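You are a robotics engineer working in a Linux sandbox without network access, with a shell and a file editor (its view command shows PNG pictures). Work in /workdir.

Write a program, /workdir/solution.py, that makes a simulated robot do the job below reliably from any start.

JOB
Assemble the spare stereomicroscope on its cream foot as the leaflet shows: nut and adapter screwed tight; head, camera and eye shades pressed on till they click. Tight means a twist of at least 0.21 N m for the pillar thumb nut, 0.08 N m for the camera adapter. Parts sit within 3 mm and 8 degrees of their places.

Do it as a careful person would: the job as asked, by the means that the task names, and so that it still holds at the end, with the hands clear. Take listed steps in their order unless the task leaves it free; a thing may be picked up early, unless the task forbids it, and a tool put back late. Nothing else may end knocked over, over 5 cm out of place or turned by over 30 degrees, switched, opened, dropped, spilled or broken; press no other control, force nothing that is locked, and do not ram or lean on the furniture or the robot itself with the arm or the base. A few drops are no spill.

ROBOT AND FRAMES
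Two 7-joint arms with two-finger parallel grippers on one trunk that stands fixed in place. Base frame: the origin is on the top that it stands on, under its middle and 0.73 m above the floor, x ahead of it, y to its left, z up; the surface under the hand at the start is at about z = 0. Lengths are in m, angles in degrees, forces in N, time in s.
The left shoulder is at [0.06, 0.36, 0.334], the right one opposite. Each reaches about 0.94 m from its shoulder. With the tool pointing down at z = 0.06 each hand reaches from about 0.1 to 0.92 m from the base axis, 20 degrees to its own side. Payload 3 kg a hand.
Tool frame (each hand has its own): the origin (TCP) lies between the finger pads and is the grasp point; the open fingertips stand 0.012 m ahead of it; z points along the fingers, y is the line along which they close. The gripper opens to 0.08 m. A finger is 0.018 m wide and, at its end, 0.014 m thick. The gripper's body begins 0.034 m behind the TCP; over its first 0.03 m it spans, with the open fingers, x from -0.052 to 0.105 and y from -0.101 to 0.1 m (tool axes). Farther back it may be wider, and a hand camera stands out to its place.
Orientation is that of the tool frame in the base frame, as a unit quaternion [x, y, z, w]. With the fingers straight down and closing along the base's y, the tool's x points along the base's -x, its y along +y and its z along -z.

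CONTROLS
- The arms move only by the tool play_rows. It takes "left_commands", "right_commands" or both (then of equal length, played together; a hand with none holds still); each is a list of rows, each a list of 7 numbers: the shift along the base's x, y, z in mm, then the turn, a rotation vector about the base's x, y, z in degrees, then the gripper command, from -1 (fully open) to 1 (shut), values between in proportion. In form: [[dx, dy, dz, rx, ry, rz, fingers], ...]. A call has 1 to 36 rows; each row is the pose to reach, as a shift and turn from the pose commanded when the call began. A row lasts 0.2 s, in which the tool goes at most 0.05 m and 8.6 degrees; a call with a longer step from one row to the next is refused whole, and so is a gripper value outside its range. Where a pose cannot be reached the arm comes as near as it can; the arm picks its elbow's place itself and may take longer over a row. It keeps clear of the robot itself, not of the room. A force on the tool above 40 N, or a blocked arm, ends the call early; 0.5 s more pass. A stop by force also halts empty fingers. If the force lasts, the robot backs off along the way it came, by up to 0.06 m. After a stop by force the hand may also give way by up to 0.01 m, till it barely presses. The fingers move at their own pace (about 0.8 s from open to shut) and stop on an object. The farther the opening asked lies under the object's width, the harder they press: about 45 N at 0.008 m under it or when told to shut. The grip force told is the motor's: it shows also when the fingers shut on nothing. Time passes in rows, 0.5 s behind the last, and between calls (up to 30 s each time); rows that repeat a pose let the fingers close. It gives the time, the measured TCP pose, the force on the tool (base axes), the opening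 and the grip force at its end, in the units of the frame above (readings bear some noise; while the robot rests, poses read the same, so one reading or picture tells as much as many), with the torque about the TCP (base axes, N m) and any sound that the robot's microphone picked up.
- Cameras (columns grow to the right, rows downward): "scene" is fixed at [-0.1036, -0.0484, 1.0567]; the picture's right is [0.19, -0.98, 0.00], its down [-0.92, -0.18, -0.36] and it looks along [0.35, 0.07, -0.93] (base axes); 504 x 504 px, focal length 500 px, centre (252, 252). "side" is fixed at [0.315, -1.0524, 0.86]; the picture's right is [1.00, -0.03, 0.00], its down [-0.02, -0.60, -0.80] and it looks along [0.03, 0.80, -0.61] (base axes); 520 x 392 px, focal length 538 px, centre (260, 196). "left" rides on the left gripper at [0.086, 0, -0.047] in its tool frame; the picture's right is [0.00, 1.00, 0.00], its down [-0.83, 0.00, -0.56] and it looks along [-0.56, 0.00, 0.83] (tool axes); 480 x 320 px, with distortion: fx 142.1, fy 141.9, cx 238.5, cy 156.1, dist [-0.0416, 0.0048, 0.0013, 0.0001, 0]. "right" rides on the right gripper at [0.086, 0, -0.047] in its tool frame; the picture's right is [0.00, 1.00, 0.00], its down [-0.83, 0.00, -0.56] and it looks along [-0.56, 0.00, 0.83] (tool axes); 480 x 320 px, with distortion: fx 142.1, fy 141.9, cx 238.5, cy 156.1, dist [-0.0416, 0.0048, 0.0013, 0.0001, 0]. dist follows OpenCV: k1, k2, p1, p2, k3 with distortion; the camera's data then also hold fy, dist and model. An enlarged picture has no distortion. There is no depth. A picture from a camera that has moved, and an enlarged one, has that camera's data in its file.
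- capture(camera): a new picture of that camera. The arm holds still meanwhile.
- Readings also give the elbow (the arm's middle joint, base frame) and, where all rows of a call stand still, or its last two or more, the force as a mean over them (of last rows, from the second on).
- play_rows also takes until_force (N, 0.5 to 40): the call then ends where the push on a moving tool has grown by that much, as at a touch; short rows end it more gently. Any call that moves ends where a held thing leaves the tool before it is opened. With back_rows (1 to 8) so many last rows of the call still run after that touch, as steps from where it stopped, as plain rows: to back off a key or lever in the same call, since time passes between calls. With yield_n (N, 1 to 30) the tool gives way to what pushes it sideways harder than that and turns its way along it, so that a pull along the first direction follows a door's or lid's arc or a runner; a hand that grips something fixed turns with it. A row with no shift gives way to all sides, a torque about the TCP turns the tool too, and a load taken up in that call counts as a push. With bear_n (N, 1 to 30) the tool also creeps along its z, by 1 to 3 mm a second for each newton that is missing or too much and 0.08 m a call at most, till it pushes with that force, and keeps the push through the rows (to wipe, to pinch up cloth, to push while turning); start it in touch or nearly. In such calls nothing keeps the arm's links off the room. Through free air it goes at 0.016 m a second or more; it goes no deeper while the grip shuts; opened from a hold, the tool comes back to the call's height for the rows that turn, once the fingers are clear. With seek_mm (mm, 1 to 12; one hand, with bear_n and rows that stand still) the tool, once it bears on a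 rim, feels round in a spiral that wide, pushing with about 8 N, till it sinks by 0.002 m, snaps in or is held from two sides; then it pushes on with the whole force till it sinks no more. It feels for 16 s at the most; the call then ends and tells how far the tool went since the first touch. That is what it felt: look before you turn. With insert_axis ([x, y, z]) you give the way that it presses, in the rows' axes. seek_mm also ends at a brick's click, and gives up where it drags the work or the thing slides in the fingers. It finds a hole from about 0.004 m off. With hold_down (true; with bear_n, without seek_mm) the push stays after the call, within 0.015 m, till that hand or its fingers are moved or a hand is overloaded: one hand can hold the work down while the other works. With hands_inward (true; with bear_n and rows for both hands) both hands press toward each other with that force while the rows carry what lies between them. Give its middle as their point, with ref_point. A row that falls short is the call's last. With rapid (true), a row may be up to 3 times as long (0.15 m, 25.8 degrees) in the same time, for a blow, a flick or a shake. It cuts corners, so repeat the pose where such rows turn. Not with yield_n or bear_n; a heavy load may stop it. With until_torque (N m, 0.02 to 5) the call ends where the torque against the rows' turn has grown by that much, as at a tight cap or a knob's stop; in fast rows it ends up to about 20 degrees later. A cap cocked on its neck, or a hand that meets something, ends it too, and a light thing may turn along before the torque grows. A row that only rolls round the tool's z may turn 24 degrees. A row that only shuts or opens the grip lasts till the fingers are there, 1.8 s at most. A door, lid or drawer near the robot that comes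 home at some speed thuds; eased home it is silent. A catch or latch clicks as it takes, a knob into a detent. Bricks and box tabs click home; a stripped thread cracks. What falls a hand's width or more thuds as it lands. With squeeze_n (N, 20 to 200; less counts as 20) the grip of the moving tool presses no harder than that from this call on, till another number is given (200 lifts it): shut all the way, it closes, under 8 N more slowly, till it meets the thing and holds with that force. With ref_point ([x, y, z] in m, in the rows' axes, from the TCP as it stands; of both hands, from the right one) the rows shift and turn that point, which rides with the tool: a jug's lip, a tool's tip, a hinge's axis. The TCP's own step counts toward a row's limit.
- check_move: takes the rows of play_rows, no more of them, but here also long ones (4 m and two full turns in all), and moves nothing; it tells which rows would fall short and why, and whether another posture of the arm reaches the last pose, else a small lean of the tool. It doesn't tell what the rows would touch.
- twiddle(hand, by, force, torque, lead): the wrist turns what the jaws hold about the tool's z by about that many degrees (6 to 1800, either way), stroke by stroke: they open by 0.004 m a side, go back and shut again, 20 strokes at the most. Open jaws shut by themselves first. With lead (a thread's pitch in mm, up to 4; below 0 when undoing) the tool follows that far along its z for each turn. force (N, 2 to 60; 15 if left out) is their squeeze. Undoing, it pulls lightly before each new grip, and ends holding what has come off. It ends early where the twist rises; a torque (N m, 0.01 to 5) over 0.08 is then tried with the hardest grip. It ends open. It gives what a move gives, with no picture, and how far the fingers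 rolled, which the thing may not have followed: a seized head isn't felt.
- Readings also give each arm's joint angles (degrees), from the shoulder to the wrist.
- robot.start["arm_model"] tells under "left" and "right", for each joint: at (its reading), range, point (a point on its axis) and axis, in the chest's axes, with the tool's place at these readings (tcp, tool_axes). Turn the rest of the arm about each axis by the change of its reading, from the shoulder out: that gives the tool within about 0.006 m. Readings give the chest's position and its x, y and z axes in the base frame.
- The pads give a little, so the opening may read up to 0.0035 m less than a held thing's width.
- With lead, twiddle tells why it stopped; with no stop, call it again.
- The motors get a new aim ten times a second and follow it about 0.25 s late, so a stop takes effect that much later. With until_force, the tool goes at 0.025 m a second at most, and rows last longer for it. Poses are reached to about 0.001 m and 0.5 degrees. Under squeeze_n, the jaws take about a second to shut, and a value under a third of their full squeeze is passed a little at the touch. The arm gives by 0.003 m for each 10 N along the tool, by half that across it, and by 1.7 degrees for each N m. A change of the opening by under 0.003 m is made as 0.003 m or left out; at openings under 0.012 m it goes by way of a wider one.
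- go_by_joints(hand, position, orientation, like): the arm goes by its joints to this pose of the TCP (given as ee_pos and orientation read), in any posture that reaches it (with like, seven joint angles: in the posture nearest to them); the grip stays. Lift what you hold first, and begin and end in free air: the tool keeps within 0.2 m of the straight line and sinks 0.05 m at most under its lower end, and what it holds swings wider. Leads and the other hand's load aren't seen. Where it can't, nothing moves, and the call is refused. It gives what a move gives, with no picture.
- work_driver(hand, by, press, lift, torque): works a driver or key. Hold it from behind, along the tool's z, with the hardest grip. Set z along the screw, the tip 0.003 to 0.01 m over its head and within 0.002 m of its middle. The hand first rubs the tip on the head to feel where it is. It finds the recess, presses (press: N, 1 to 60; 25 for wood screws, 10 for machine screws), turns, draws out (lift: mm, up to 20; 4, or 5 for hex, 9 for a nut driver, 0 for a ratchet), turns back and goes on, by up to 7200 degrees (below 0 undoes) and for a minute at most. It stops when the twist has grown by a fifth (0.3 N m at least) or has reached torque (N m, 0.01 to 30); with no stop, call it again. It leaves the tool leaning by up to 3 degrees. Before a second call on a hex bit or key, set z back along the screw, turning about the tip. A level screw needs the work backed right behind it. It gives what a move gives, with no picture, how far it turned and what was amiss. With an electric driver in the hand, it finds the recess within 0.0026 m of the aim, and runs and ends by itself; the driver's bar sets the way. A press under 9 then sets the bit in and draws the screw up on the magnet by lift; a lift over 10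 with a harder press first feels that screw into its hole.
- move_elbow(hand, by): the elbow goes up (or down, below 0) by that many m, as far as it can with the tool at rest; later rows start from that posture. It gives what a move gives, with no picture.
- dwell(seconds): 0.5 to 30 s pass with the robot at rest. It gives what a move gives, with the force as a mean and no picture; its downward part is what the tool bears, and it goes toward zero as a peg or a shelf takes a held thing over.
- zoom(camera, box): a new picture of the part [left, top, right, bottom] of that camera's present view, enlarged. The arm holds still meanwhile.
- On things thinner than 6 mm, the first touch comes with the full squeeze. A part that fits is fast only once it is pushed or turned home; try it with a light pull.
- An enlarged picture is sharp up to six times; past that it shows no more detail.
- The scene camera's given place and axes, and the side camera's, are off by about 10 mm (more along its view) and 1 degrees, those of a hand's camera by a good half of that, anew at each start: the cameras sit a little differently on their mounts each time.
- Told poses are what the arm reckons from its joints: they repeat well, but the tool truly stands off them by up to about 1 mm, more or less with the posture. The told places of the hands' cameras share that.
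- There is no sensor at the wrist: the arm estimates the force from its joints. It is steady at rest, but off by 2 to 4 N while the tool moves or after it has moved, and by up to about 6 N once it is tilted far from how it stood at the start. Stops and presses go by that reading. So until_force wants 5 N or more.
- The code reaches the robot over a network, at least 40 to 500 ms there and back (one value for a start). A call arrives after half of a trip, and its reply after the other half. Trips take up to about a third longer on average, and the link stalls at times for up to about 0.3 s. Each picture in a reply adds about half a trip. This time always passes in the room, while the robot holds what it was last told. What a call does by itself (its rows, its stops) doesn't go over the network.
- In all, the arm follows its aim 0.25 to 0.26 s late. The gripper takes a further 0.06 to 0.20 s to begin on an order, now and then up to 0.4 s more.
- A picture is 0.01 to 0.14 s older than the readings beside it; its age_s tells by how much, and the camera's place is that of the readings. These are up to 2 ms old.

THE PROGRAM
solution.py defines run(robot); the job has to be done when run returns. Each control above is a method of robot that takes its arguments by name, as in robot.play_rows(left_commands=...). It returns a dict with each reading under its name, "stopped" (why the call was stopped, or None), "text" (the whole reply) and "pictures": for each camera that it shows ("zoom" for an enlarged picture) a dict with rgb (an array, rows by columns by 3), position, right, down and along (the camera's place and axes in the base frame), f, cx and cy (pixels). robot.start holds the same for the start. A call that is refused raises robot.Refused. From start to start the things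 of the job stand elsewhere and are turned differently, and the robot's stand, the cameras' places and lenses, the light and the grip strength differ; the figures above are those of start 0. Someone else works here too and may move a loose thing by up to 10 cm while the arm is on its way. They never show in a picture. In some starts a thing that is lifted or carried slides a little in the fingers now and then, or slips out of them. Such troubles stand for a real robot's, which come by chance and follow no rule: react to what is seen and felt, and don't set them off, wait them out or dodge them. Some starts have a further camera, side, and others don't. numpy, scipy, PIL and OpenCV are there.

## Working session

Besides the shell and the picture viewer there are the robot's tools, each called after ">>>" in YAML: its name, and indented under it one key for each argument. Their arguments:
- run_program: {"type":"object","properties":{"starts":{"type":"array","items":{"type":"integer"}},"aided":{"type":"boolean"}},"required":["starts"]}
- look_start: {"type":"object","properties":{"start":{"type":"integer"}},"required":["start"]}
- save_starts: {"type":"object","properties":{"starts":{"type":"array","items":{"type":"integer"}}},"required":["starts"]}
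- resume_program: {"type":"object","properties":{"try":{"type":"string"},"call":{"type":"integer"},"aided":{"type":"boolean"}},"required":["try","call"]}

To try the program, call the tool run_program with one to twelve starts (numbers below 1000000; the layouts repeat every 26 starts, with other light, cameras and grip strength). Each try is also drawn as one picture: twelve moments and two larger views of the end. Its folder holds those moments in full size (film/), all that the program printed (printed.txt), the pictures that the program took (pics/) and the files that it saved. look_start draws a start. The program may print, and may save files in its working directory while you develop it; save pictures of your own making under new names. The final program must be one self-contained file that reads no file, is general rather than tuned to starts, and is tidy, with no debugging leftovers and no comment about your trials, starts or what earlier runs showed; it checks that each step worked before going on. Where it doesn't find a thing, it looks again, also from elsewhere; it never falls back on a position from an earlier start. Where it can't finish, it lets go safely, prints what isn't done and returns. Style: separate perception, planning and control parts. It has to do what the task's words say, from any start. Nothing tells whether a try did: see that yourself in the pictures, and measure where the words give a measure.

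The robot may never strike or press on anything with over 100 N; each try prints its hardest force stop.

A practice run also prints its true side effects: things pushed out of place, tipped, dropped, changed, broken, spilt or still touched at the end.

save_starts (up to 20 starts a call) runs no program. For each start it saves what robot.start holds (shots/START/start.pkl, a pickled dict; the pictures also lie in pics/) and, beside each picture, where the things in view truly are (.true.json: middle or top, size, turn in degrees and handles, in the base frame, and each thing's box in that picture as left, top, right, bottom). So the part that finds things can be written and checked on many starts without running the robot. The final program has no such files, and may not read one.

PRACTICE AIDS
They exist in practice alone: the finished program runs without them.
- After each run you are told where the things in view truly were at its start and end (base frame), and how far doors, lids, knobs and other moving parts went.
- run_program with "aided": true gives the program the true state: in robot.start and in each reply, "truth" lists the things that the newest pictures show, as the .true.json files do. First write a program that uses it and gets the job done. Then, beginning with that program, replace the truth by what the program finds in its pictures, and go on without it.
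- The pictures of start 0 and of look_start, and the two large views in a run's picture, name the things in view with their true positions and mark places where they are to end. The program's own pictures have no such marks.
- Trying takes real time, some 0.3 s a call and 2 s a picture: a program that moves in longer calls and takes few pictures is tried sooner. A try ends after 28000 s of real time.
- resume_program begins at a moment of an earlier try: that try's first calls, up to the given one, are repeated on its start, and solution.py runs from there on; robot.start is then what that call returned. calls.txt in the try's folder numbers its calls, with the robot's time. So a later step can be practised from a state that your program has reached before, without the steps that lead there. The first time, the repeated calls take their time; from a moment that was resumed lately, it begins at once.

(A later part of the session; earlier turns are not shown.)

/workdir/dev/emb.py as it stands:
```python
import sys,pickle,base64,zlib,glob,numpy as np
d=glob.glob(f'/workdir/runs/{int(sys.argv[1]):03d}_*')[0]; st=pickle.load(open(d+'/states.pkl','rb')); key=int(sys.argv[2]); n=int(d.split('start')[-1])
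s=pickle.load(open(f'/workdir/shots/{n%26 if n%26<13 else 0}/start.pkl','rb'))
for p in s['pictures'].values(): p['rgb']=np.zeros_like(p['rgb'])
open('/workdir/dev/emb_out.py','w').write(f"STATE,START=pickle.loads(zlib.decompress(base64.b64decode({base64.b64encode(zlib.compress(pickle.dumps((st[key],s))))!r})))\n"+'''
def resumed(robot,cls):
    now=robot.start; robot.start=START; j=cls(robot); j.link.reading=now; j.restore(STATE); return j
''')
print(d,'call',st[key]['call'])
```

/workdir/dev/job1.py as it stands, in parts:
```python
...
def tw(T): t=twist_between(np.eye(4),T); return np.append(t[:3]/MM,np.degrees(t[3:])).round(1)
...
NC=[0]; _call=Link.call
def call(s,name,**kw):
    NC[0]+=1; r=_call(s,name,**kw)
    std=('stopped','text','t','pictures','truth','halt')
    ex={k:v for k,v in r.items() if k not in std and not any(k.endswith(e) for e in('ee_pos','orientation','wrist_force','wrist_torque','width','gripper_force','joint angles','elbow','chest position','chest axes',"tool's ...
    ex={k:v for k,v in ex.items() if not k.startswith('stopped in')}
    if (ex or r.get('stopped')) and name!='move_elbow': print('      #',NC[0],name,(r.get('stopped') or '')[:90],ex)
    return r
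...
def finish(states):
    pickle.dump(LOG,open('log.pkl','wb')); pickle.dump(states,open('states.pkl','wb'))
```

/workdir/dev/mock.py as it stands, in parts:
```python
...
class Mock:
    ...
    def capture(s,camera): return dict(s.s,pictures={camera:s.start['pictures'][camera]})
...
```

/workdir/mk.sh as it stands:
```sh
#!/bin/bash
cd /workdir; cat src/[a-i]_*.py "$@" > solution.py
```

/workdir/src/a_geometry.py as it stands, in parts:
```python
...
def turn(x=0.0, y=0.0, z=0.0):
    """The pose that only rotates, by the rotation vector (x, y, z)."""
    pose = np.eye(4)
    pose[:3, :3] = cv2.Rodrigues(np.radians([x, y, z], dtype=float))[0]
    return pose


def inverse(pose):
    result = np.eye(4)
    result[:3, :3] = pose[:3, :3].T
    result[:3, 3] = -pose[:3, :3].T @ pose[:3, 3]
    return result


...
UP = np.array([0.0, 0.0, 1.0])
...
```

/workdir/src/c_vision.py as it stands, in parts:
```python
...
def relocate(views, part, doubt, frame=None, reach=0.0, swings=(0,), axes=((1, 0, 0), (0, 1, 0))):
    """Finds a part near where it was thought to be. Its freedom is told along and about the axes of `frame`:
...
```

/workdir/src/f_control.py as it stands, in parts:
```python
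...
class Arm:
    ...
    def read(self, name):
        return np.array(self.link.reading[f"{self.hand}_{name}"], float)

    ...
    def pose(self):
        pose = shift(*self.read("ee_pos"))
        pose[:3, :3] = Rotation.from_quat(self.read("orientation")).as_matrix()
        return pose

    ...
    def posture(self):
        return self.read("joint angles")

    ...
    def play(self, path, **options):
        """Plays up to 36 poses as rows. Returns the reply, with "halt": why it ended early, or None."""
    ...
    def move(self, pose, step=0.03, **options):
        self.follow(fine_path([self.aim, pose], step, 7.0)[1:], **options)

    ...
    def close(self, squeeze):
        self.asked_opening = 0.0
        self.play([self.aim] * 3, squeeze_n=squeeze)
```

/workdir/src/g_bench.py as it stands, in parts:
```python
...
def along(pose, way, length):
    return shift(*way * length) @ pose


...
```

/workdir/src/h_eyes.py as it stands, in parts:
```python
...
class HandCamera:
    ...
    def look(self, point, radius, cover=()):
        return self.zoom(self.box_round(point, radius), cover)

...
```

View /workdir/m.png

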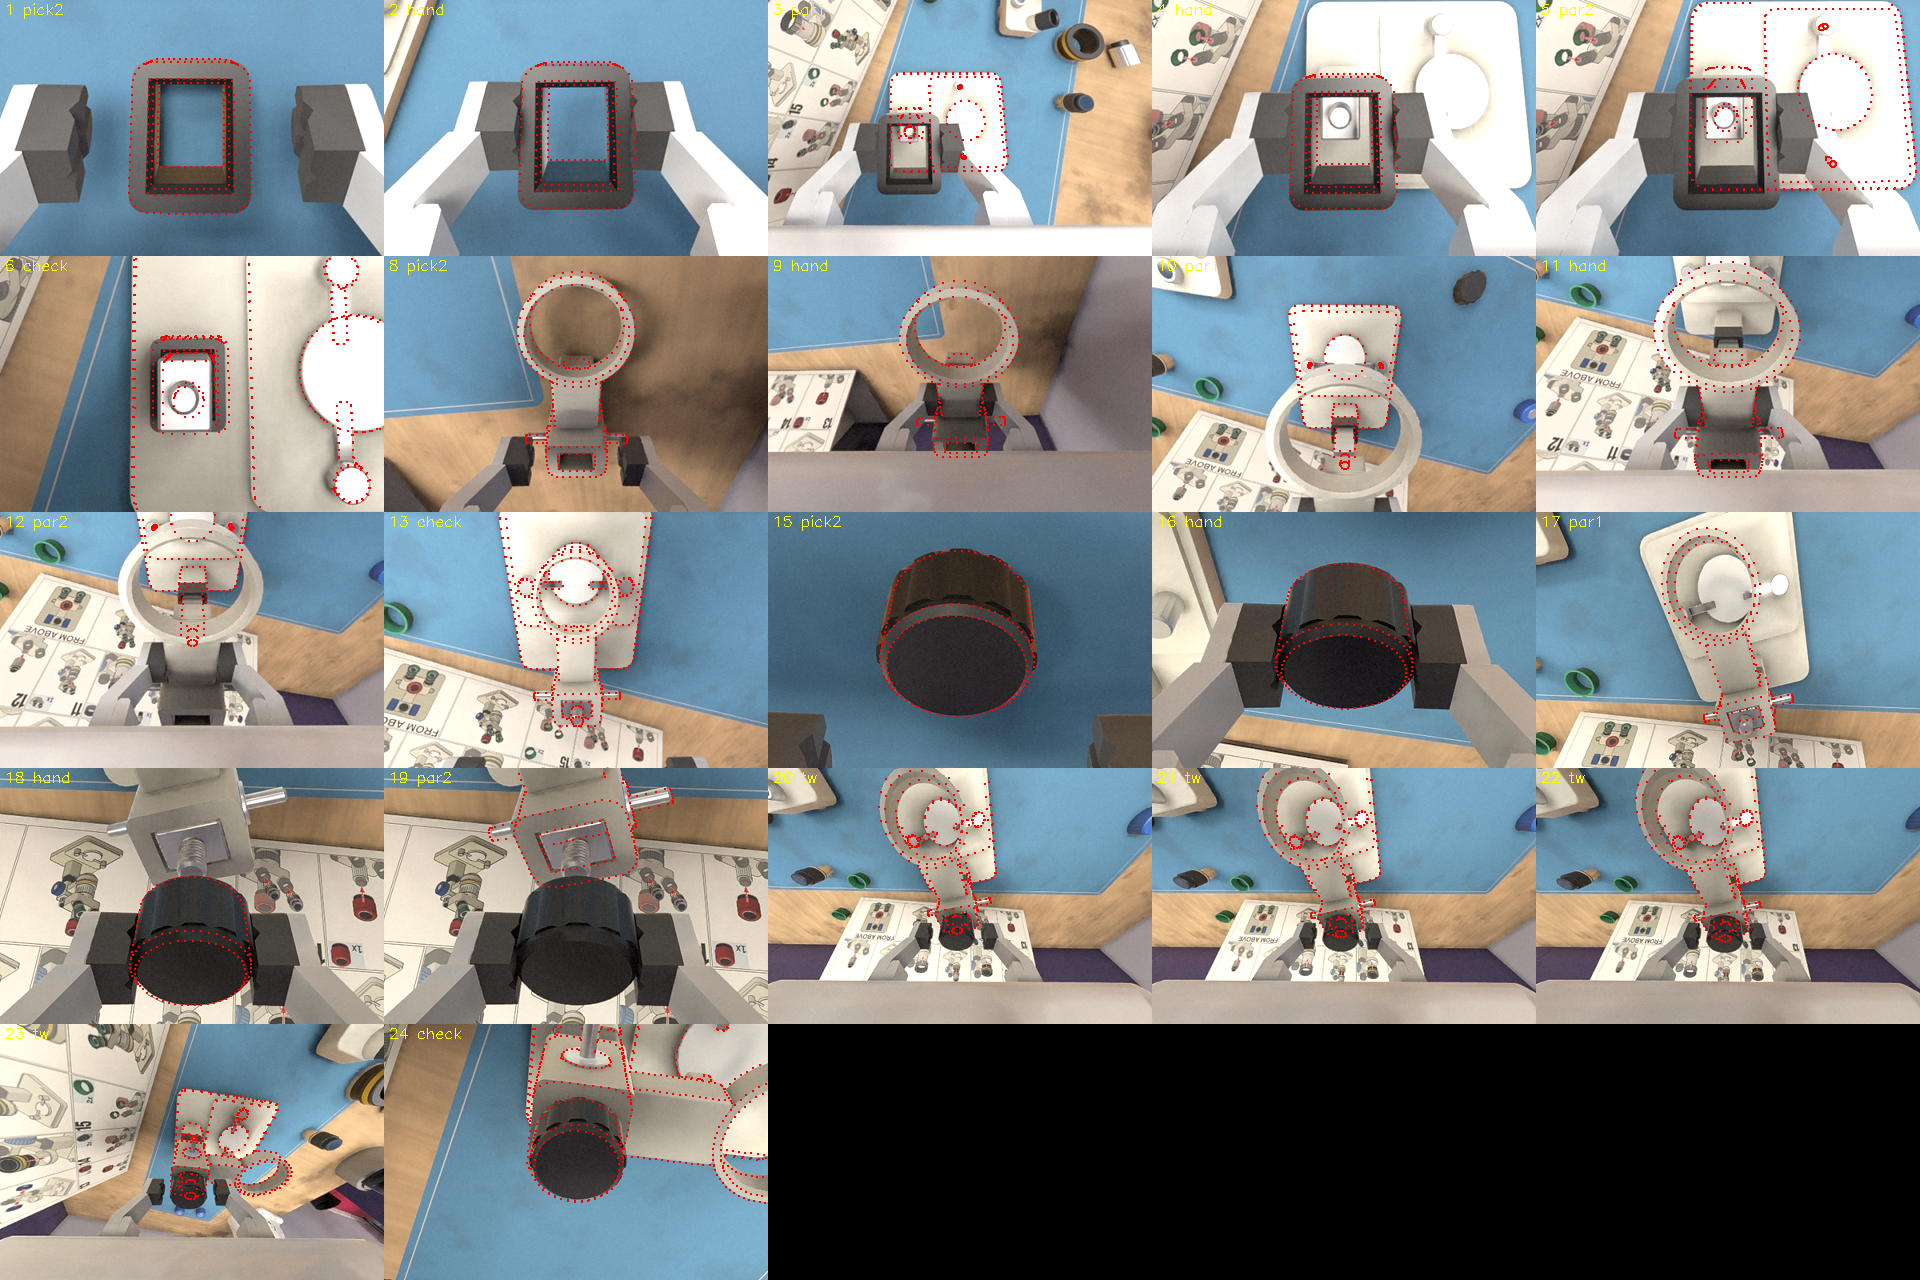

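```bash
cd /workdir && python dev/emb.py 12 6 && cat > dev/exp1.py <<'E'
def run(robot):
    j=resumed(robot,Job); states={}; NC[0]=199
    A=j.arms['right']; A.aim=A.pose
    def tq(): return float(A.read('wrist_torque')@A.pose[:3,2])
    def foot():
        v=j.cameras['right'].look(j.bench.foot.centre,.2); f=relocate([v],j.bench.foot,(3,3,1,.3,.3,5),j.bench.foot.pose,reach=.01,swings=range(-10,11,2)); print('foot',tw(inverse(j.bench.foot.pose)@f.pose))
    try:
        foot(); print(tq()); A.close(200); print('closed',tq(),A.opening,A.read('gripper_force')); T0=A.aim; P0=A.pose
        for a in (-.5,-1,-1.5,-2,-3,-4,-6,-10,-15,-20,-10,-5,-2,0,1,2,3,4,5,6,8,10,12,15,20,25,30):
            r=A.play([T0@turn(z=a)]); print(a,tw(inverse(P0)@A.pose)[5],round(tq(),3),A.force)
        foot()
    finally: finish(states)
E
sed -i "s/\"tool's z of\",'of its own'/\"tool's z of\",'of its own','mean force'/" dev/job1.py; ./mk.sh dev/job1.py dev/emb_out.py dev/exp1.py
```

```text
/workdir/runs/012_start0 call 203
```

>>> resume_program:
  try: "012_start0"
  call: 199

```text
start 0: the program ran to its end; ended at 506 s after 30 calls; force stops 0; side effects: ms arm is still touched; ms nut is still touched; picture: runs/013_start0/film.png
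truly, at the start (base frame, m): microscope foot middle [0.371, 0.078, 0.076], turned -73.0 degrees; stage disc middle [0.323, 0.276, 0.005], turned 160.0 degrees; stage clip middle [0.454, 0.213, 0.009], turned 159.0 degrees; stage clip middle [0.402, 0.358, 0.009], turned -118.0 degrees; stop collar middle [0.403, 0.27, 0.012], turned -174.0 degrees; focus arm middle [0.448, 0.479, 0.024], turned -96.0 degrees; blue focus wheel middle [0.335, 0.396, 0.01], turned 88.0 degrees; blue focus wheel middle [0.258, 0.377, 0.01], turned 79.0 degrees; yellow-banded light ring middle [0.198, -0.097, 0.018], turned 168.0 degrees; zoom objective middle [0.211, -0.288, 0.044], turned 174.0 degrees; ribbed zoom ring middle [0.323, -0.235, 0.01], turned -22.0 degrees; eyepiece middle [0.196, 0.0, 0.025], turned 167.0 degrees; eyepiece middle [0.431, -0.185, 0.025], turned -43.0 degrees; pillar thumb nut middle [0.227, 0.194, 0.01], turned 163.0 degrees; binocular head middle [0.295, -0.129, 0.035], turned -80.0 degrees; camera adapter middle [0.12, -0.105, 0.015], turned 119.0 degrees
truly, at the end (base frame, m): microscope foot middle [0.371, 0.078, 0.076], turned -74.0 degrees; stage disc middle [0.345, 0.07, 0.021], turned -168.0 degrees; stage clip middle [0.343, 0.107, 0.029], turned -73.0 degrees; stage clip middle [0.363, 0.037, 0.029], turned 106.0 degrees; stop collar middle [0.426, 0.094, 0.078], turned -74.0 degrees; focus arm middle [0.38, 0.081, 0.114], turned -75.0 degrees; blue focus wheel middle [0.335, 0.396, 0.01], turned 88.0 degrees; blue focus wheel middle [0.258, 0.377, 0.01], turned 79.0 degrees; yellow-banded light ring middle [0.198, -0.097, 0.018], turned 168.0 degrees; zoom objective middle [0.211, -0.288, 0.044], turned 174.0 degrees; ribbed zoom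 ring middle [0.323, -0.235, 0.01], turned -22.0 degrees; eyepiece middle [0.196, 0.0, 0.025], turned 167.0 degrees; eyepiece middle [0.431, -0.185, 0.025], turned -43.0 degrees; pillar thumb nut middle [0.426, 0.094, 0.147], turned 65.0 degrees; binocular head middle [0.295, -0.129, 0.035], turned -80.0 degrees; camera adapter middle [0.12, -0.105, 0.015], turned 119.0 degrees
foot [ 0.   0.6 -0.1  0.1  0.   0.1]
-0.07767916846271015
closed 0.09674406905607957 0.0304 45.2
-0.5 -0.2 -0.054 [ 0.1 -1.9  2.8]
-1 -0.6 0.116 [ 0.8 -1.   1.6]
-1.5 -1.1 0.012 [-2.6 -3.3  3.4]
-2 -1.8 0.354 [ 1.3  2.7 -0.6]
-3 -2.5 0.181 [2.1 2.9 0.5]
-4 -3.8 0.358 [2.2 3.  0.2]
-6 -5.5 0.314 [-0.6 -0.2  2. ]
-10 -9.7 0.041 [-2.1 -5.5  4.8]
-15 -14.8 0.049 [ 1.7  3.6 -0.2]
-20 -20.1 -0.098 [1.7 0.8 0.7]
-10 -10.4 -0.131 [-0.9 -4.6  3. ]
-5 -5.7 -0.427 [-2.6 -2.1  4.5]
-2 -2.7 -0.234 [ 1.9  0.4 -0.2]
0 -0.7 -0.261 [-0.1 -0.8  1. ]
1 0.3 -0.048 [ 0.1 -2.8  2.9]
2 1.7 -0.219 [-0.6 -1.3  3.4]
3 2.5 -0.159 [ 0.4 -0.1  1.8]
4 3.6 -0.217 [-1.3 -0.3  1.9]
5 4.4 -0.187 [-1.4 -0.2  1.7]
6 5.4 -0.1 [0.6 0.1 1.3]
8 7.4 -0.278 [1.  0.7 1.5]
10 9.5 -0.2 [ 0.5 -1.9  0.5]
12 11.3 -0.217 [ 0.3 -1.5 -0.1]
15 14.6 -0.209 [-0.3 -2.   2.3]
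20 19.3 -0.037 [ 1.1 -0.3  1.1]
25 23.4 -0.762 [ 1.4 -4.   1.7]
30 28.7 -0.492 [ 4.  -1.9  0.7]
foot [ 0.   1.  -0.2  0.  -0.  -0.2]
```

```bash
cd /workdir && cat > dev/exp1.py <<'E'
def run(robot):
    j=resumed(robot,Job); states={}; NC[0]=197
    A=j.arms['right']; A.aim=A.pose
    def tr():
        r=robot.capture(camera='right'); return {t['name'][-5:]:t['yaw'] for t in r['truth'] if t['name'] in('microscope foot','focus arm','pillar thumb nut')}
    print(tr())
    for t in (None,.1,.2,.3,.3,.4,.5,.6,.8,1.):
        r=j.link.call('twiddle',hand='right',by=100 if t is None else 40,force=15,**({} if t is None else dict(torque=t))); print(t,tr(),A.posture[6])
E
./mk.sh dev/job1.py dev/emb_out.py dev/exp1.py
```

```text
(no output)
```

>>> resume_program:
  try: "012_start0"
  call: 197
  aided: true

```text
start 0: the program ran to its end; ended at 589 s after 21 calls; force stops 0; side effects: none; picture: runs/014_start0/film.png
truly, at the start (base frame, m): microscope foot middle [0.371, 0.078, 0.076], turned -73.0 degrees; stage disc middle [0.323, 0.276, 0.005], turned 160.0 degrees; stage clip middle [0.454, 0.213, 0.009], turned 159.0 degrees; stage clip middle [0.402, 0.358, 0.009], turned -118.0 degrees; stop collar middle [0.403, 0.27, 0.012], turned -174.0 degrees; focus arm middle [0.448, 0.479, 0.024], turned -96.0 degrees; blue focus wheel middle [0.335, 0.396, 0.01], turned 88.0 degrees; blue focus wheel middle [0.258, 0.377, 0.01], turned 79.0 degrees; yellow-banded light ring middle [0.198, -0.097, 0.018], turned 168.0 degrees; zoom objective middle [0.211, -0.288, 0.044], turned 174.0 degrees; ribbed zoom ring middle [0.323, -0.235, 0.01], turned -22.0 degrees; eyepiece middle [0.196, 0.0, 0.025], turned 167.0 degrees; eyepiece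 middle [0.431, -0.185, 0.025], turned -43.0 degrees; pillar thumb nut middle [0.227, 0.194, 0.01], turned 163.0 degrees; binocular head middle [0.295, -0.129, 0.035], turned -80.0 degrees; camera adapter middle [0.12, -0.105, 0.015], turned 119.0 degrees
truly, at the end (base frame, m): microscope foot middle [0.372, 0.078, 0.076], turned -74.0 degrees; stage disc middle [0.346, 0.07, 0.021], turned -168.0 degrees; stage clip middle [0.344, 0.107, 0.029], turned -73.0 degrees; stage clip middle [0.363, 0.037, 0.029], turned 106.0 degrees; stop collar middle [0.426, 0.094, 0.078], turned -74.0 degrees; focus arm middle [0.38, 0.08, 0.114], turned -74.0 degrees; blue focus wheel middle [0.335, 0.396, 0.01], turned 88.0 degrees; blue focus wheel middle [0.258, 0.377, 0.01], turned 79.0 degrees; yellow-banded light ring middle [0.198, -0.097, 0.018], turned 168.0 degrees; zoom objective middle [0.211, -0.288, 0.044], turned 174.0 degrees; ribbed zoom ring middle [0.323, -0.235, 0.01], turned -22.0 degrees; eyepiece middle [0.196, 0.0, 0.025], turned 167.0 degrees; eyepiece middle [0.431, -0.185, 0.025], turned -43.0 degrees; pillar thumb nut middle [0.426, 0.093, 0.147], turned 80.0 degrees; binocular head middle [0.295, -0.129, 0.035], turned -80.0 degrees; camera adapter middle [0.12, -0.105, 0.015], turned 119.0 degrees
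{' foot': -73.0, 's arm': -73.0, 'b nut': 149.0}
      # 198 twiddle  {'fingers rolled': 99.0, 'strokes': 2}
None {' foot': -74.0, 's arm': -74.0, 'b nut': 83.0} 38.5
      # 199 twiddle the twist at the wrist rose to the torque asked for {'fingers rolled': 0.0, 'strokes': 2}
0.1 {' foot': -74.0, 's arm': -74.0, 'b nut': 83.0} 36.9
      # 200 twiddle the twist at the wrist rose to the torque asked for {'fingers rolled': 0.0, 'strokes': 2}
0.2 {' foot': -74.0, 's arm': -74.0, 'b nut': 82.0} 36.5
      # 201 twiddle the twist at the wrist rose to the torque asked for {'fingers rolled': 0.0, 'strokes': 2}
0.3 {' foot': -74.0, 's arm': -74.0, 'b nut': 82.0} 36.7
      # 202 twiddle the twist at the wrist rose to the torque asked for {'fingers rolled': 0.0, 'strokes': 2}
0.3 {' foot': -74.0, 's arm': -74.0, 'b nut': 82.0} 37.0
      # 203 twiddle the twist at the wrist rose to the torque asked for {'fingers rolled': 1.0, 'strokes': 2}
0.4 {' foot': -74.0, 's arm': -74.0, 'b nut': 81.0} 39.0
      # 204 twiddle  {'fingers rolled': 40.0, 'strokes': 1}
0.5 {' foot': -74.0, 's arm': -74.0, 'b nut': 81.0} 76.3
      # 205 twiddle  {'fingers rolled': 40.0, 'strokes': 2}
0.6 {' foot': -74.0, 's arm': -74.0, 'b nut': 81.0} 56.7
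      # 206 twiddle  {'fingers rolled': 40.0, 'strokes': 1}
0.8 {' foot': -74.0, 's arm': -74.0, 'b nut': 81.0} 94.2
      # 207 twiddle  {'fingers rolled': 40.0, 'strokes': 1}
1.0 {' foot': -74.0, 's arm': -74.0, 'b nut': 80.0} 80.3
```

```bash
cd /workdir && cat > dev/exp1.py <<'E'
def run(robot):
    j=resumed(robot,Job); states={}; NC[0]=197
    A=j.arms['right']; A.aim=A.pose
    def tr():
        r=robot.capture(camera='right'); return [t['yaw'] for t in r['truth'] if t['name'] in('microscope foot','focus arm','pillar thumb nut')]
    def tq(): return float(A.read('wrist_torque')@A.pose[:3,2])
    A.move(along(A.aim,UP,.003)@turn(z=-40)); A.close(200); T0=A.aim; P0=A.pose; out=[]
    for a in list(range(10,50,10))+list(range(50,130,3)):
        r=A.play([T0@turn(z=a)]); out.append(f"{tw(inverse(P0)@A.pose)[5]:.0f}: {tq():.2f} {tr()}")
    print(' | '.join(out))
E
./mk.sh dev/job1.py dev/emb_out.py dev/exp1.py
```

```text
(no output)
```

>>> resume_program:
  try: "012_start0"
  call: 197
  aided: true

```text
start 0: the program ran to its end; ended at 493 s after 64 calls; force stops 0; side effects: ms nut is still touched; picture: runs/015_start0/film.png
truly, at the start (base frame, m): microscope foot middle [0.371, 0.078, 0.076], turned -73.0 degrees; stage disc middle [0.323, 0.276, 0.005], turned 160.0 degrees; stage clip middle [0.454, 0.213, 0.009], turned 159.0 degrees; stage clip middle [0.402, 0.358, 0.009], turned -118.0 degrees; stop collar middle [0.403, 0.27, 0.012], turned -174.0 degrees; focus arm middle [0.448, 0.479, 0.024], turned -96.0 degrees; blue focus wheel middle [0.335, 0.396, 0.01], turned 88.0 degrees; blue focus wheel middle [0.258, 0.377, 0.01], turned 79.0 degrees; yellow-banded light ring middle [0.198, -0.097, 0.018],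 turned 168.0 degrees; zoom objective middle [0.211, -0.288, 0.044], turned 174.0 degrees; ribbed zoom ring middle [0.323, -0.235, 0.01], turned -22.0 degrees; eyepiece middle [0.196, 0.0, 0.025], turned 167.0 degrees; eyepiece middle [0.431, -0.185, 0.025], turned -43.0 degrees; pillar thumb nut middle [0.227, 0.194, 0.01], turned 163.0 degrees; binocular head middle [0.295, -0.129, 0.035], turned -80.0 degrees; camera adapter middle [0.12, -0.105, 0.015], turned 119.0 degrees
truly, at the end (base frame, m): microscope foot middle [0.371, 0.078, 0.076], turned -73.0 degrees; stage disc middle [0.345, 0.07, 0.021], turned -168.0 degrees; stage clip middle [0.343, 0.108, 0.029], turned -73.0 degrees; stage clip middle [0.363, 0.038, 0.029], turned 107.0 degrees; stop collar middle [0.425, 0.094, 0.078], turned -74.0 degrees; focus arm middle [0.379, 0.082, 0.114], turned -75.0 degrees; blue focus wheel middle [0.335, 0.396, 0.01], turned 88.0 degrees; blue focus wheel middle [0.258, 0.377, 0.01], turned 79.0 degrees; yellow-banded light ring middle [0.198, -0.097, 0.018], turned 168.0 degrees; zoom objective middle [0.211, -0.288, 0.044], turned 174.0 degrees; ribbed zoom ring middle [0.323, -0.235, 0.01], turned -22.0 degrees; eyepiece middle [0.196, 0.0, 0.025], turned 167.0 degrees; eyepiece middle [0.431, -0.185, 0.025], turned -43.0 degrees; pillar thumb nut middle [0.426, 0.094, 0.147], turned 74.0 degrees; binocular head middle [0.295, -0.129, 0.035], turned -80.0 degrees; camera adapter middle [0.12, -0.105, 0.015], turned 119.0 degrees
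10: 0.02 [-73.0, -73.0, 139.0] | 20: -0.12 [-73.0, -73.0, 129.0] | 30: -0.04 [-73.0, -73.0, 119.0] | 40: 0.06 [-73.0, -73.0, 109.0] | 50: -0.02 [-73.0, -73.0, 99.0] | 53: -0.16 [-73.0, -74.0, 97.0] | 56: -0.10 [-73.0, -74.0, 94.0] | 59: -0.17 [-73.0, -74.0, 91.0] | 62: -0.35 [-73.0, -74.0, 89.0] | 64: -0.29 [-73.0, -74.0, 87.0] | 68: -0.12 [-73.0, -74.0, 87.0] | 70: -0.45 [-73.0, -74.0, 87.0] | 73: -0.31 [-73.0, -74.0, 85.0] | 76: -0.57 [-73.0, -74.0, 83.0] | 79: -0.73 [-73.0, -74.0, 81.0] | 82: -0.59 [-73.0, -74.0, 79.0] | 85: -0.69 [-73.0, -74.0, 78.0] | 87: -0.87 [-73.0, -74.0, 76.0] | 91: -0.74 [-73.0, -75.0, 76.0] | 94: -0.53 [-73.0, -75.0, 75.0] | 97: -0.67 [-73.0, -75.0, 75.0] | 100: -0.51 [-73.0, -75.0, 75.0] | 104: -0.52 [-73.0, -75.0, 75.0] | 106: -0.26 [-73.0, -75.0, 75.0] | 110: -0.14 [-73.0, -75.0, 75.0] | 112: -0.39 [-73.0, -75.0, 75.0] | 115: -0.48 [-73.0, -75.0, 75.0] | 118: -0.87 [-73.0, -75.0, 75.0] | 121: -0.78 [-73.0, -75.0, 75.0] | 124: -0.56 [-73.0, -75.0, 74.0] | 127: -0.54 [-73.0, -75.0, 74.0]
```

```bash
cd /workdir && ls -la . src dev && wc -l src/*.py dev/*.py && cat mk.sh && cat src/a_geometry.py src/b_solids.py
```

```text
.:
total 5712
drwxr-xr-x  8 agent agent    4096 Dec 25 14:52 .
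drwxr-xr-x 22 root  root     4096 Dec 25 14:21 ..
drwxr-xr-x  2 agent agent    4096 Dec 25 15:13 dev
-rw-r--r--  1 agent agent 2953940 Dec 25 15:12 m.png
-rw-r--r--  1 agent agent 2771692 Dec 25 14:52 m2.png
-rwxr-xr-x  1 agent agent      63 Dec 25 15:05 mk.sh
drwxr-xr-x  2 agent agent    4096 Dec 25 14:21 pics
drwxr-xr-x 16 agent agent    4096 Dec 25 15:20 runs
drwxr-xr-x 15 agent agent    4096 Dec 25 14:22 shots
-rw-r--r--  1 agent agent   77007 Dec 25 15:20 solution.py
drwxr-xr-x  2 agent agent    4096 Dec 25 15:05 src
drwxr-xr-x  3 agent agent    4096 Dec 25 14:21 start0
-rw-r--r--  1 agent agent     486 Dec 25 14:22 tools_m.py

dev:
total 140
drwxr-xr-x 2 agent agent  4096 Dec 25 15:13 .
drwxr-xr-x 8 agent agent  4096 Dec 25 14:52 ..
-rw-r--r-- 1 agent agent 22225 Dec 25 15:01 ba.pkl
-rw-r--r-- 1 agent agent  4539 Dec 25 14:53 ba.py
-rw-r--r-- 1 agent agent  2517 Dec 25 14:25 base0.py
-rw-r--r-- 1 agent agent  4343 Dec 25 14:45 base1.py
-rw-r--r-- 1 agent agent   457 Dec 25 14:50 cor0.pkl
-rw-r--r-- 1 agent agent   682 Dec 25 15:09 emb.py
-rw-r--r-- 1 agent agent  9859 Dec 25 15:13 emb_out.py
-rw-r--r-- 1 agent agent  1193 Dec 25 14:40 exp.py
-rw-r--r-- 1 agent agent   595 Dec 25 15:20 exp1.py
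-rw-r--r-- 1 agent agent  1375 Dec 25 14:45 exp_collect.py
-rw-r--r-- 1 agent agent  9336 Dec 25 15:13 job1.py
-rw-r--r-- 1 agent agent   388 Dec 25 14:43 lib.py
-rw-r--r-- 1 agent agent  2104 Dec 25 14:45 mock.py
-rw-r--r-- 1 agent agent   864 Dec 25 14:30 rect.py
-rw-r--r-- 1 agent agent  2504 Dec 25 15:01 shapes.txt
-rw-r--r-- 1 agent agent  1817 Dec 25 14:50 shapes0.py
-rw-r--r-- 1 agent agent  1480 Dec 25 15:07 show.py
-rw-r--r-- 1 agent agent   304 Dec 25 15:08 t.py
-rw-r--r-- 1 agent agent   681 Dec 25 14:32 t_kin.py
-rw-r--r-- 1 agent agent  1048 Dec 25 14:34 t_mount.py
-rw-r--r-- 1 agent agent  1062 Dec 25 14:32 t_room.py
-rw-r--r-- 1 agent agent  1535 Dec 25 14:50 vis.py

src:
total 84
drwxr-xr-x 2 agent agent  4096 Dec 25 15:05 .
drwxr-xr-x 8 agent agent  4096 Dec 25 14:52 ..
-rw-r--r-- 1 agent agent  2163 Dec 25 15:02 a_geometry.py
-rw-r--r-- 1 agent agent  6223 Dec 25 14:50 b_solids.py
-rw-r--r-- 1 agent agent  6362 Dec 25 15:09 b_xkit.py
-rw-r--r-- 1 agent agent 10256 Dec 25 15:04 c_vision.py
-rw-r--r-- 1 agent agent  4870 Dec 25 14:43 d_kinematics.py
-rw-r--r-- 1 agent agent 11076 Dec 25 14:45 e_planning.py
-rw-r--r-- 1 agent agent  3881 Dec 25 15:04 f_control.py
-rw-r--r-- 1 agent agent  4770 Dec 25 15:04 g_bench.py
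-rw-r--r-- 1 agent agent  4324 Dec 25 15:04 h_eyes.py
-rw-r--r-- 1 agent agent  3292 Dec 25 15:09 i_mover.py
    81 src/a_geometry.py
   118 src/b_solids.py
   119 src/b_xkit.py
   190 src/c_vision.py
    90 src/d_kinematics.py
   219 src/e_planning.py
   100 src/f_control.py
   132 src/g_bench.py
    89 src/h_eyes.py
    74 src/i_mover.py
    66 dev/ba.py
    47 dev/base0.py
    71 dev/base1.py
     9 dev/emb.py
     4 dev/emb_out.py
    21 dev/exp.py
    10 dev/exp1.py
    17 dev/exp_collect.py
   118 dev/job1.py
     5 dev/lib.py
    30 dev/mock.py
    16 dev/rect.py
    19 dev/shapes0.py
    20 dev/show.py
     4 dev/t.py
    10 dev/t_kin.py
    15 dev/t_mount.py
    15 dev/t_room.py
    17 dev/vis.py
  1726 total
#!/bin/bash
cd /workdir; cat src/[a-i]_*.py "$@" > solution.py
import copy
import itertools
from dataclasses import dataclass, field
from functools import cached_property

import cv2
import numpy as np
from scipy.optimize import least_squares
from scipy.spatial.transform import Rotation

MM = 1e-3
HANDS = ("left", "right")


class Trouble(Exception):
    """A step did not go as planned; the message says what was seen or felt."""


# ======================================================================================
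# Geometry: a pose is a 4 x 4 matrix, lengths are in m, angles in degrees
# ======================================================================================

def shift(x=0.0, y=0.0, z=0.0):
    pose = np.eye(4)
    pose[:3, 3] = x, y, z
    return pose


def turn(x=0.0, y=0.0, z=0.0):
    """The pose that only rotates, by the rotation vector (x, y, z)."""
    pose = np.eye(4)
    pose[:3, :3] = cv2.Rodrigues(np.radians([x, y, z], dtype=float))[0]
    return pose


def inverse(pose):
    result = np.eye(4)
    result[:3, :3] = pose[:3, :3].T
    result[:3, 3] = -pose[:3, :3].T @ pose[:3, 3]
    return result


def transform(pose, points):
    return np.asarray(points, float) @ pose[:3, :3].T + pose[:3, 3]


def unit(vectors):
    return vectors / np.maximum(np.linalg.norm(vectors, axis=-1, keepdims=True), 1e-12)


def rotation_between(start, end):
    """The rotation vector, in base axes, that takes one pose's axes to the other's."""
    return np.degrees(cv2.Rodrigues(end[:3, :3] @ start[:3, :3].T)[0].ravel())


def blend(start, end, share):
    """The pose that lies this share of the straight way from start to end."""
    pose = turn(*share * rotation_between(start, end)) @ start
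    pose[:3, 3] = start[:3, 3] + share * (end[:3, 3] - start[:3, 3])
    return pose


def gap(a, b):
    return float(np.linalg.norm(a[:3, 3] - b[:3, 3]))


def angle_between(a, b):
    return float(np.degrees(np.arccos(np.clip(unit(a) @ unit(b), -1, 1))))


def heading(pose):
    return float(np.degrees(np.arctan2(pose[1, 0], pose[0, 0])))


def wrap(degrees, period=360.0):
    return (degrees + period / 2) % period - period / 2


UP = np.array([0.0, 0.0, 1.0])
FINGERS_DOWN = turn(y=180)

# ======================================================================================
# The kit: solids that describe the parts, for the cameras and for the planner
# ======================================================================================

QUADRANTS = np.array([(1, 1), (-1, 1), (-1, -1), (1, -1)])


class Solid:
    """A closed profile of (radius, height) corners, swept round z or round a rectangle of half sides `core`.

    Sizes are given in mm; `at` is the solid's pose within its part, and `paint` names its colour.
    """
    CELL = 0.2 * MM

    def __init__(self, paint, *profile, core=(0, 0), at=np.eye(4)):
        self.paint, self.at = paint, at
        self.profile, self.core = np.array(profile) * MM, np.array(core) * MM
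        self.radius, self.top = self.profile.max(axis=0)
        self.bottom = self.profile[:, 1].min()
        corners = (self.profile - (0, self.bottom)) / self.CELL + 2
        corners[self.profile[:, 0] == 0, 0] = -2
        section = np.zeros((int(corners[:, 1].max()) + 3, int(corners[:, 0].max()) + 3), np.uint8)
        cv2.fillPoly(section, [np.round(corners).astype(np.int32)], 1)
        self.section = cv2.erode(section, np.ones((3, 3), np.uint8)) > 0

    def rim(self, radius, spacing):
        """Anchors on the core and outward directions of points spaced round the solid."""
        count = int(np.clip(np.pi / 2 * radius / spacing + 0.5, 0 if self.core.any() else 3, 24))
        anchors, angles = [], []
        for index, quadrant in enumerate(QUADRANTS):
            start, end = quadrant * self.core, QUADRANTS[(index + 1) % 4] * self.core
            steps = int(np.clip(np.abs(end - start).max() / spacing + 0.5, 0, 24))
            anchors += [start] * count + [start + (end - start) * (k + 0.5) / steps for k in range(steps)]
            angles += [index + (k + 0.5) / count for k in range(count)] + [index + 1] * steps
        angles = np.array(angles) * np.pi / 2
        return np.reshape(anchors, (-1, 2)), np.stack([np.cos(angles), np.sin(angles)], axis=1)

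    def ring(self, radius, height, spacing):
        anchors, outward = self.rim(radius, spacing)
        zeros = np.zeros((len(anchors), 1))
        return (np.hstack([anchors + radius * outward, zeros + height]),
                np.hstack([-outward[:, 1:], outward[:, :1], zeros]))

    def segments(self):
        return zip(self.profile, np.roll(self.profile, -1, axis=0))

    def edges(self, eye, spacing):
        """Points on the creases and on the contours seen from `eye`, with their tangents (part frame)."""
        found = [self.ring(radius, height, spacing) for radius, height in self.profile if radius > 0]
        eye = transform(inverse(self.at), eye)
        for (r0, z0), (r1, z1) in self.segments():
            count = int(min(abs(z1 - z0) / spacing, 20))
            if count < 1 or min(r0, r1) == 0:
                continue
            share = (np.arange(count)[:, None] + 0.5) / count
            for quadrant in QUADRANTS:
                toward = eye[:2] - quadrant * self.core
                cosine = (r0 + (eye[2] - z0) * (r1 - r0) / (z1 - z0)) / np.linalg.norm(toward)
                for side in (-1, 1) if abs(cosine) < 1 else ():
                    angle = np.arctan2(toward[1], toward[0]) + side * np.arccos(cosine)
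                    outward = np.array([np.cos(angle), np.sin(angle)])
                    if (outward * quadrant > 0).all():
                        a, b = (np.append(quadrant * self.core + r * outward, z) for r, z in ((r0, z0), (r1, z1)))
                        found.append((a + share * (b - a), np.tile(unit(b - a), (count, 1))))
        points, tangents = (np.concatenate(group) for group in zip(*found))
        return transform(self.at, points), tangents @ self.at[:3, :3].T

    def skin(self, spacing):
        """Points spread over the solid's faces (part frame)."""
        points = []
        for start, end in self.segments():
            count = int(np.linalg.norm(end - start) / spacing + 0.6) if max(start[0], end[0]) > 0 else 0
            points += [self.ring(*start + (end - start) * (k + 0.5) / count, spacing)[0] for k in range(count)]
        return transform(self.at, np.concatenate(points or [np.zeros((0, 3))]))

    def hides(self, points, eye):
        """Which points the solid hides from the eye (part frame)."""
        local = inverse(self.at)
        points, eye = transform(local, points), transform(local, eye)
        rays = eye - points
        rays = np.where(np.abs(rays) < 1e-9, 1e-9, rays)
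        wide = self.core + self.radius
        bounds = (np.array([[*-wide, self.bottom], [*wide, self.top]])[:, None] - points) / rays
        enter, leave = np.maximum(bounds.min(axis=0).max(axis=1), 0), np.minimum(bounds.max(axis=0).min(axis=1), 1)
        crossing = np.flatnonzero(leave > enter)
        shares = enter[crossing, None] + (leave - enter)[crossing, None] * np.linspace(0.02, 0.98, 25)
        probes = points[crossing, None] + shares[..., None] * rays[crossing, None]
        outside = np.maximum(np.abs(probes[..., :2]) - self.core, 0)
        rows = ((probes[..., 2] - self.bottom) / self.CELL + 2.5).astype(int)
        columns = (np.hypot(outside[..., 0], outside[..., 1]) / self.CELL + 2.5).astype(int)
        hidden = np.zeros(len(points), bool)
        hidden[crossing] = self.section[rows.clip(0, len(self.section) - 1),
                                        columns.clip(0, self.section.shape[1] - 1)].any(axis=1)
        return hidden

    def moved(self, pose):
        twin = copy.copy(self)
        twin.at = pose @ self.at
        return twin


def rod(paint, radius, bottom, top, bevel=0.0, **placing):
    """A full solid with straight sides and, if wanted, a bevel round its top."""
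    shoulder = [(radius, top - bevel)] if bevel else []
    return Solid(paint, (0, bottom), (radius, bottom), *shoulder, (radius - bevel, top), (0, top), **placing)


def tube(paint, inner, outer, bottom, top, **placing):
    return Solid(paint, (inner, bottom), (outer, bottom), (outer, top), (inner, top), **placing)


def mm(x=0.0, y=0.0, z=0.0):
    return shift(x * MM, y * MM, z * MM)


def placed(solids, pose):
    return [solid.moved(pose) for solid in solids]
```

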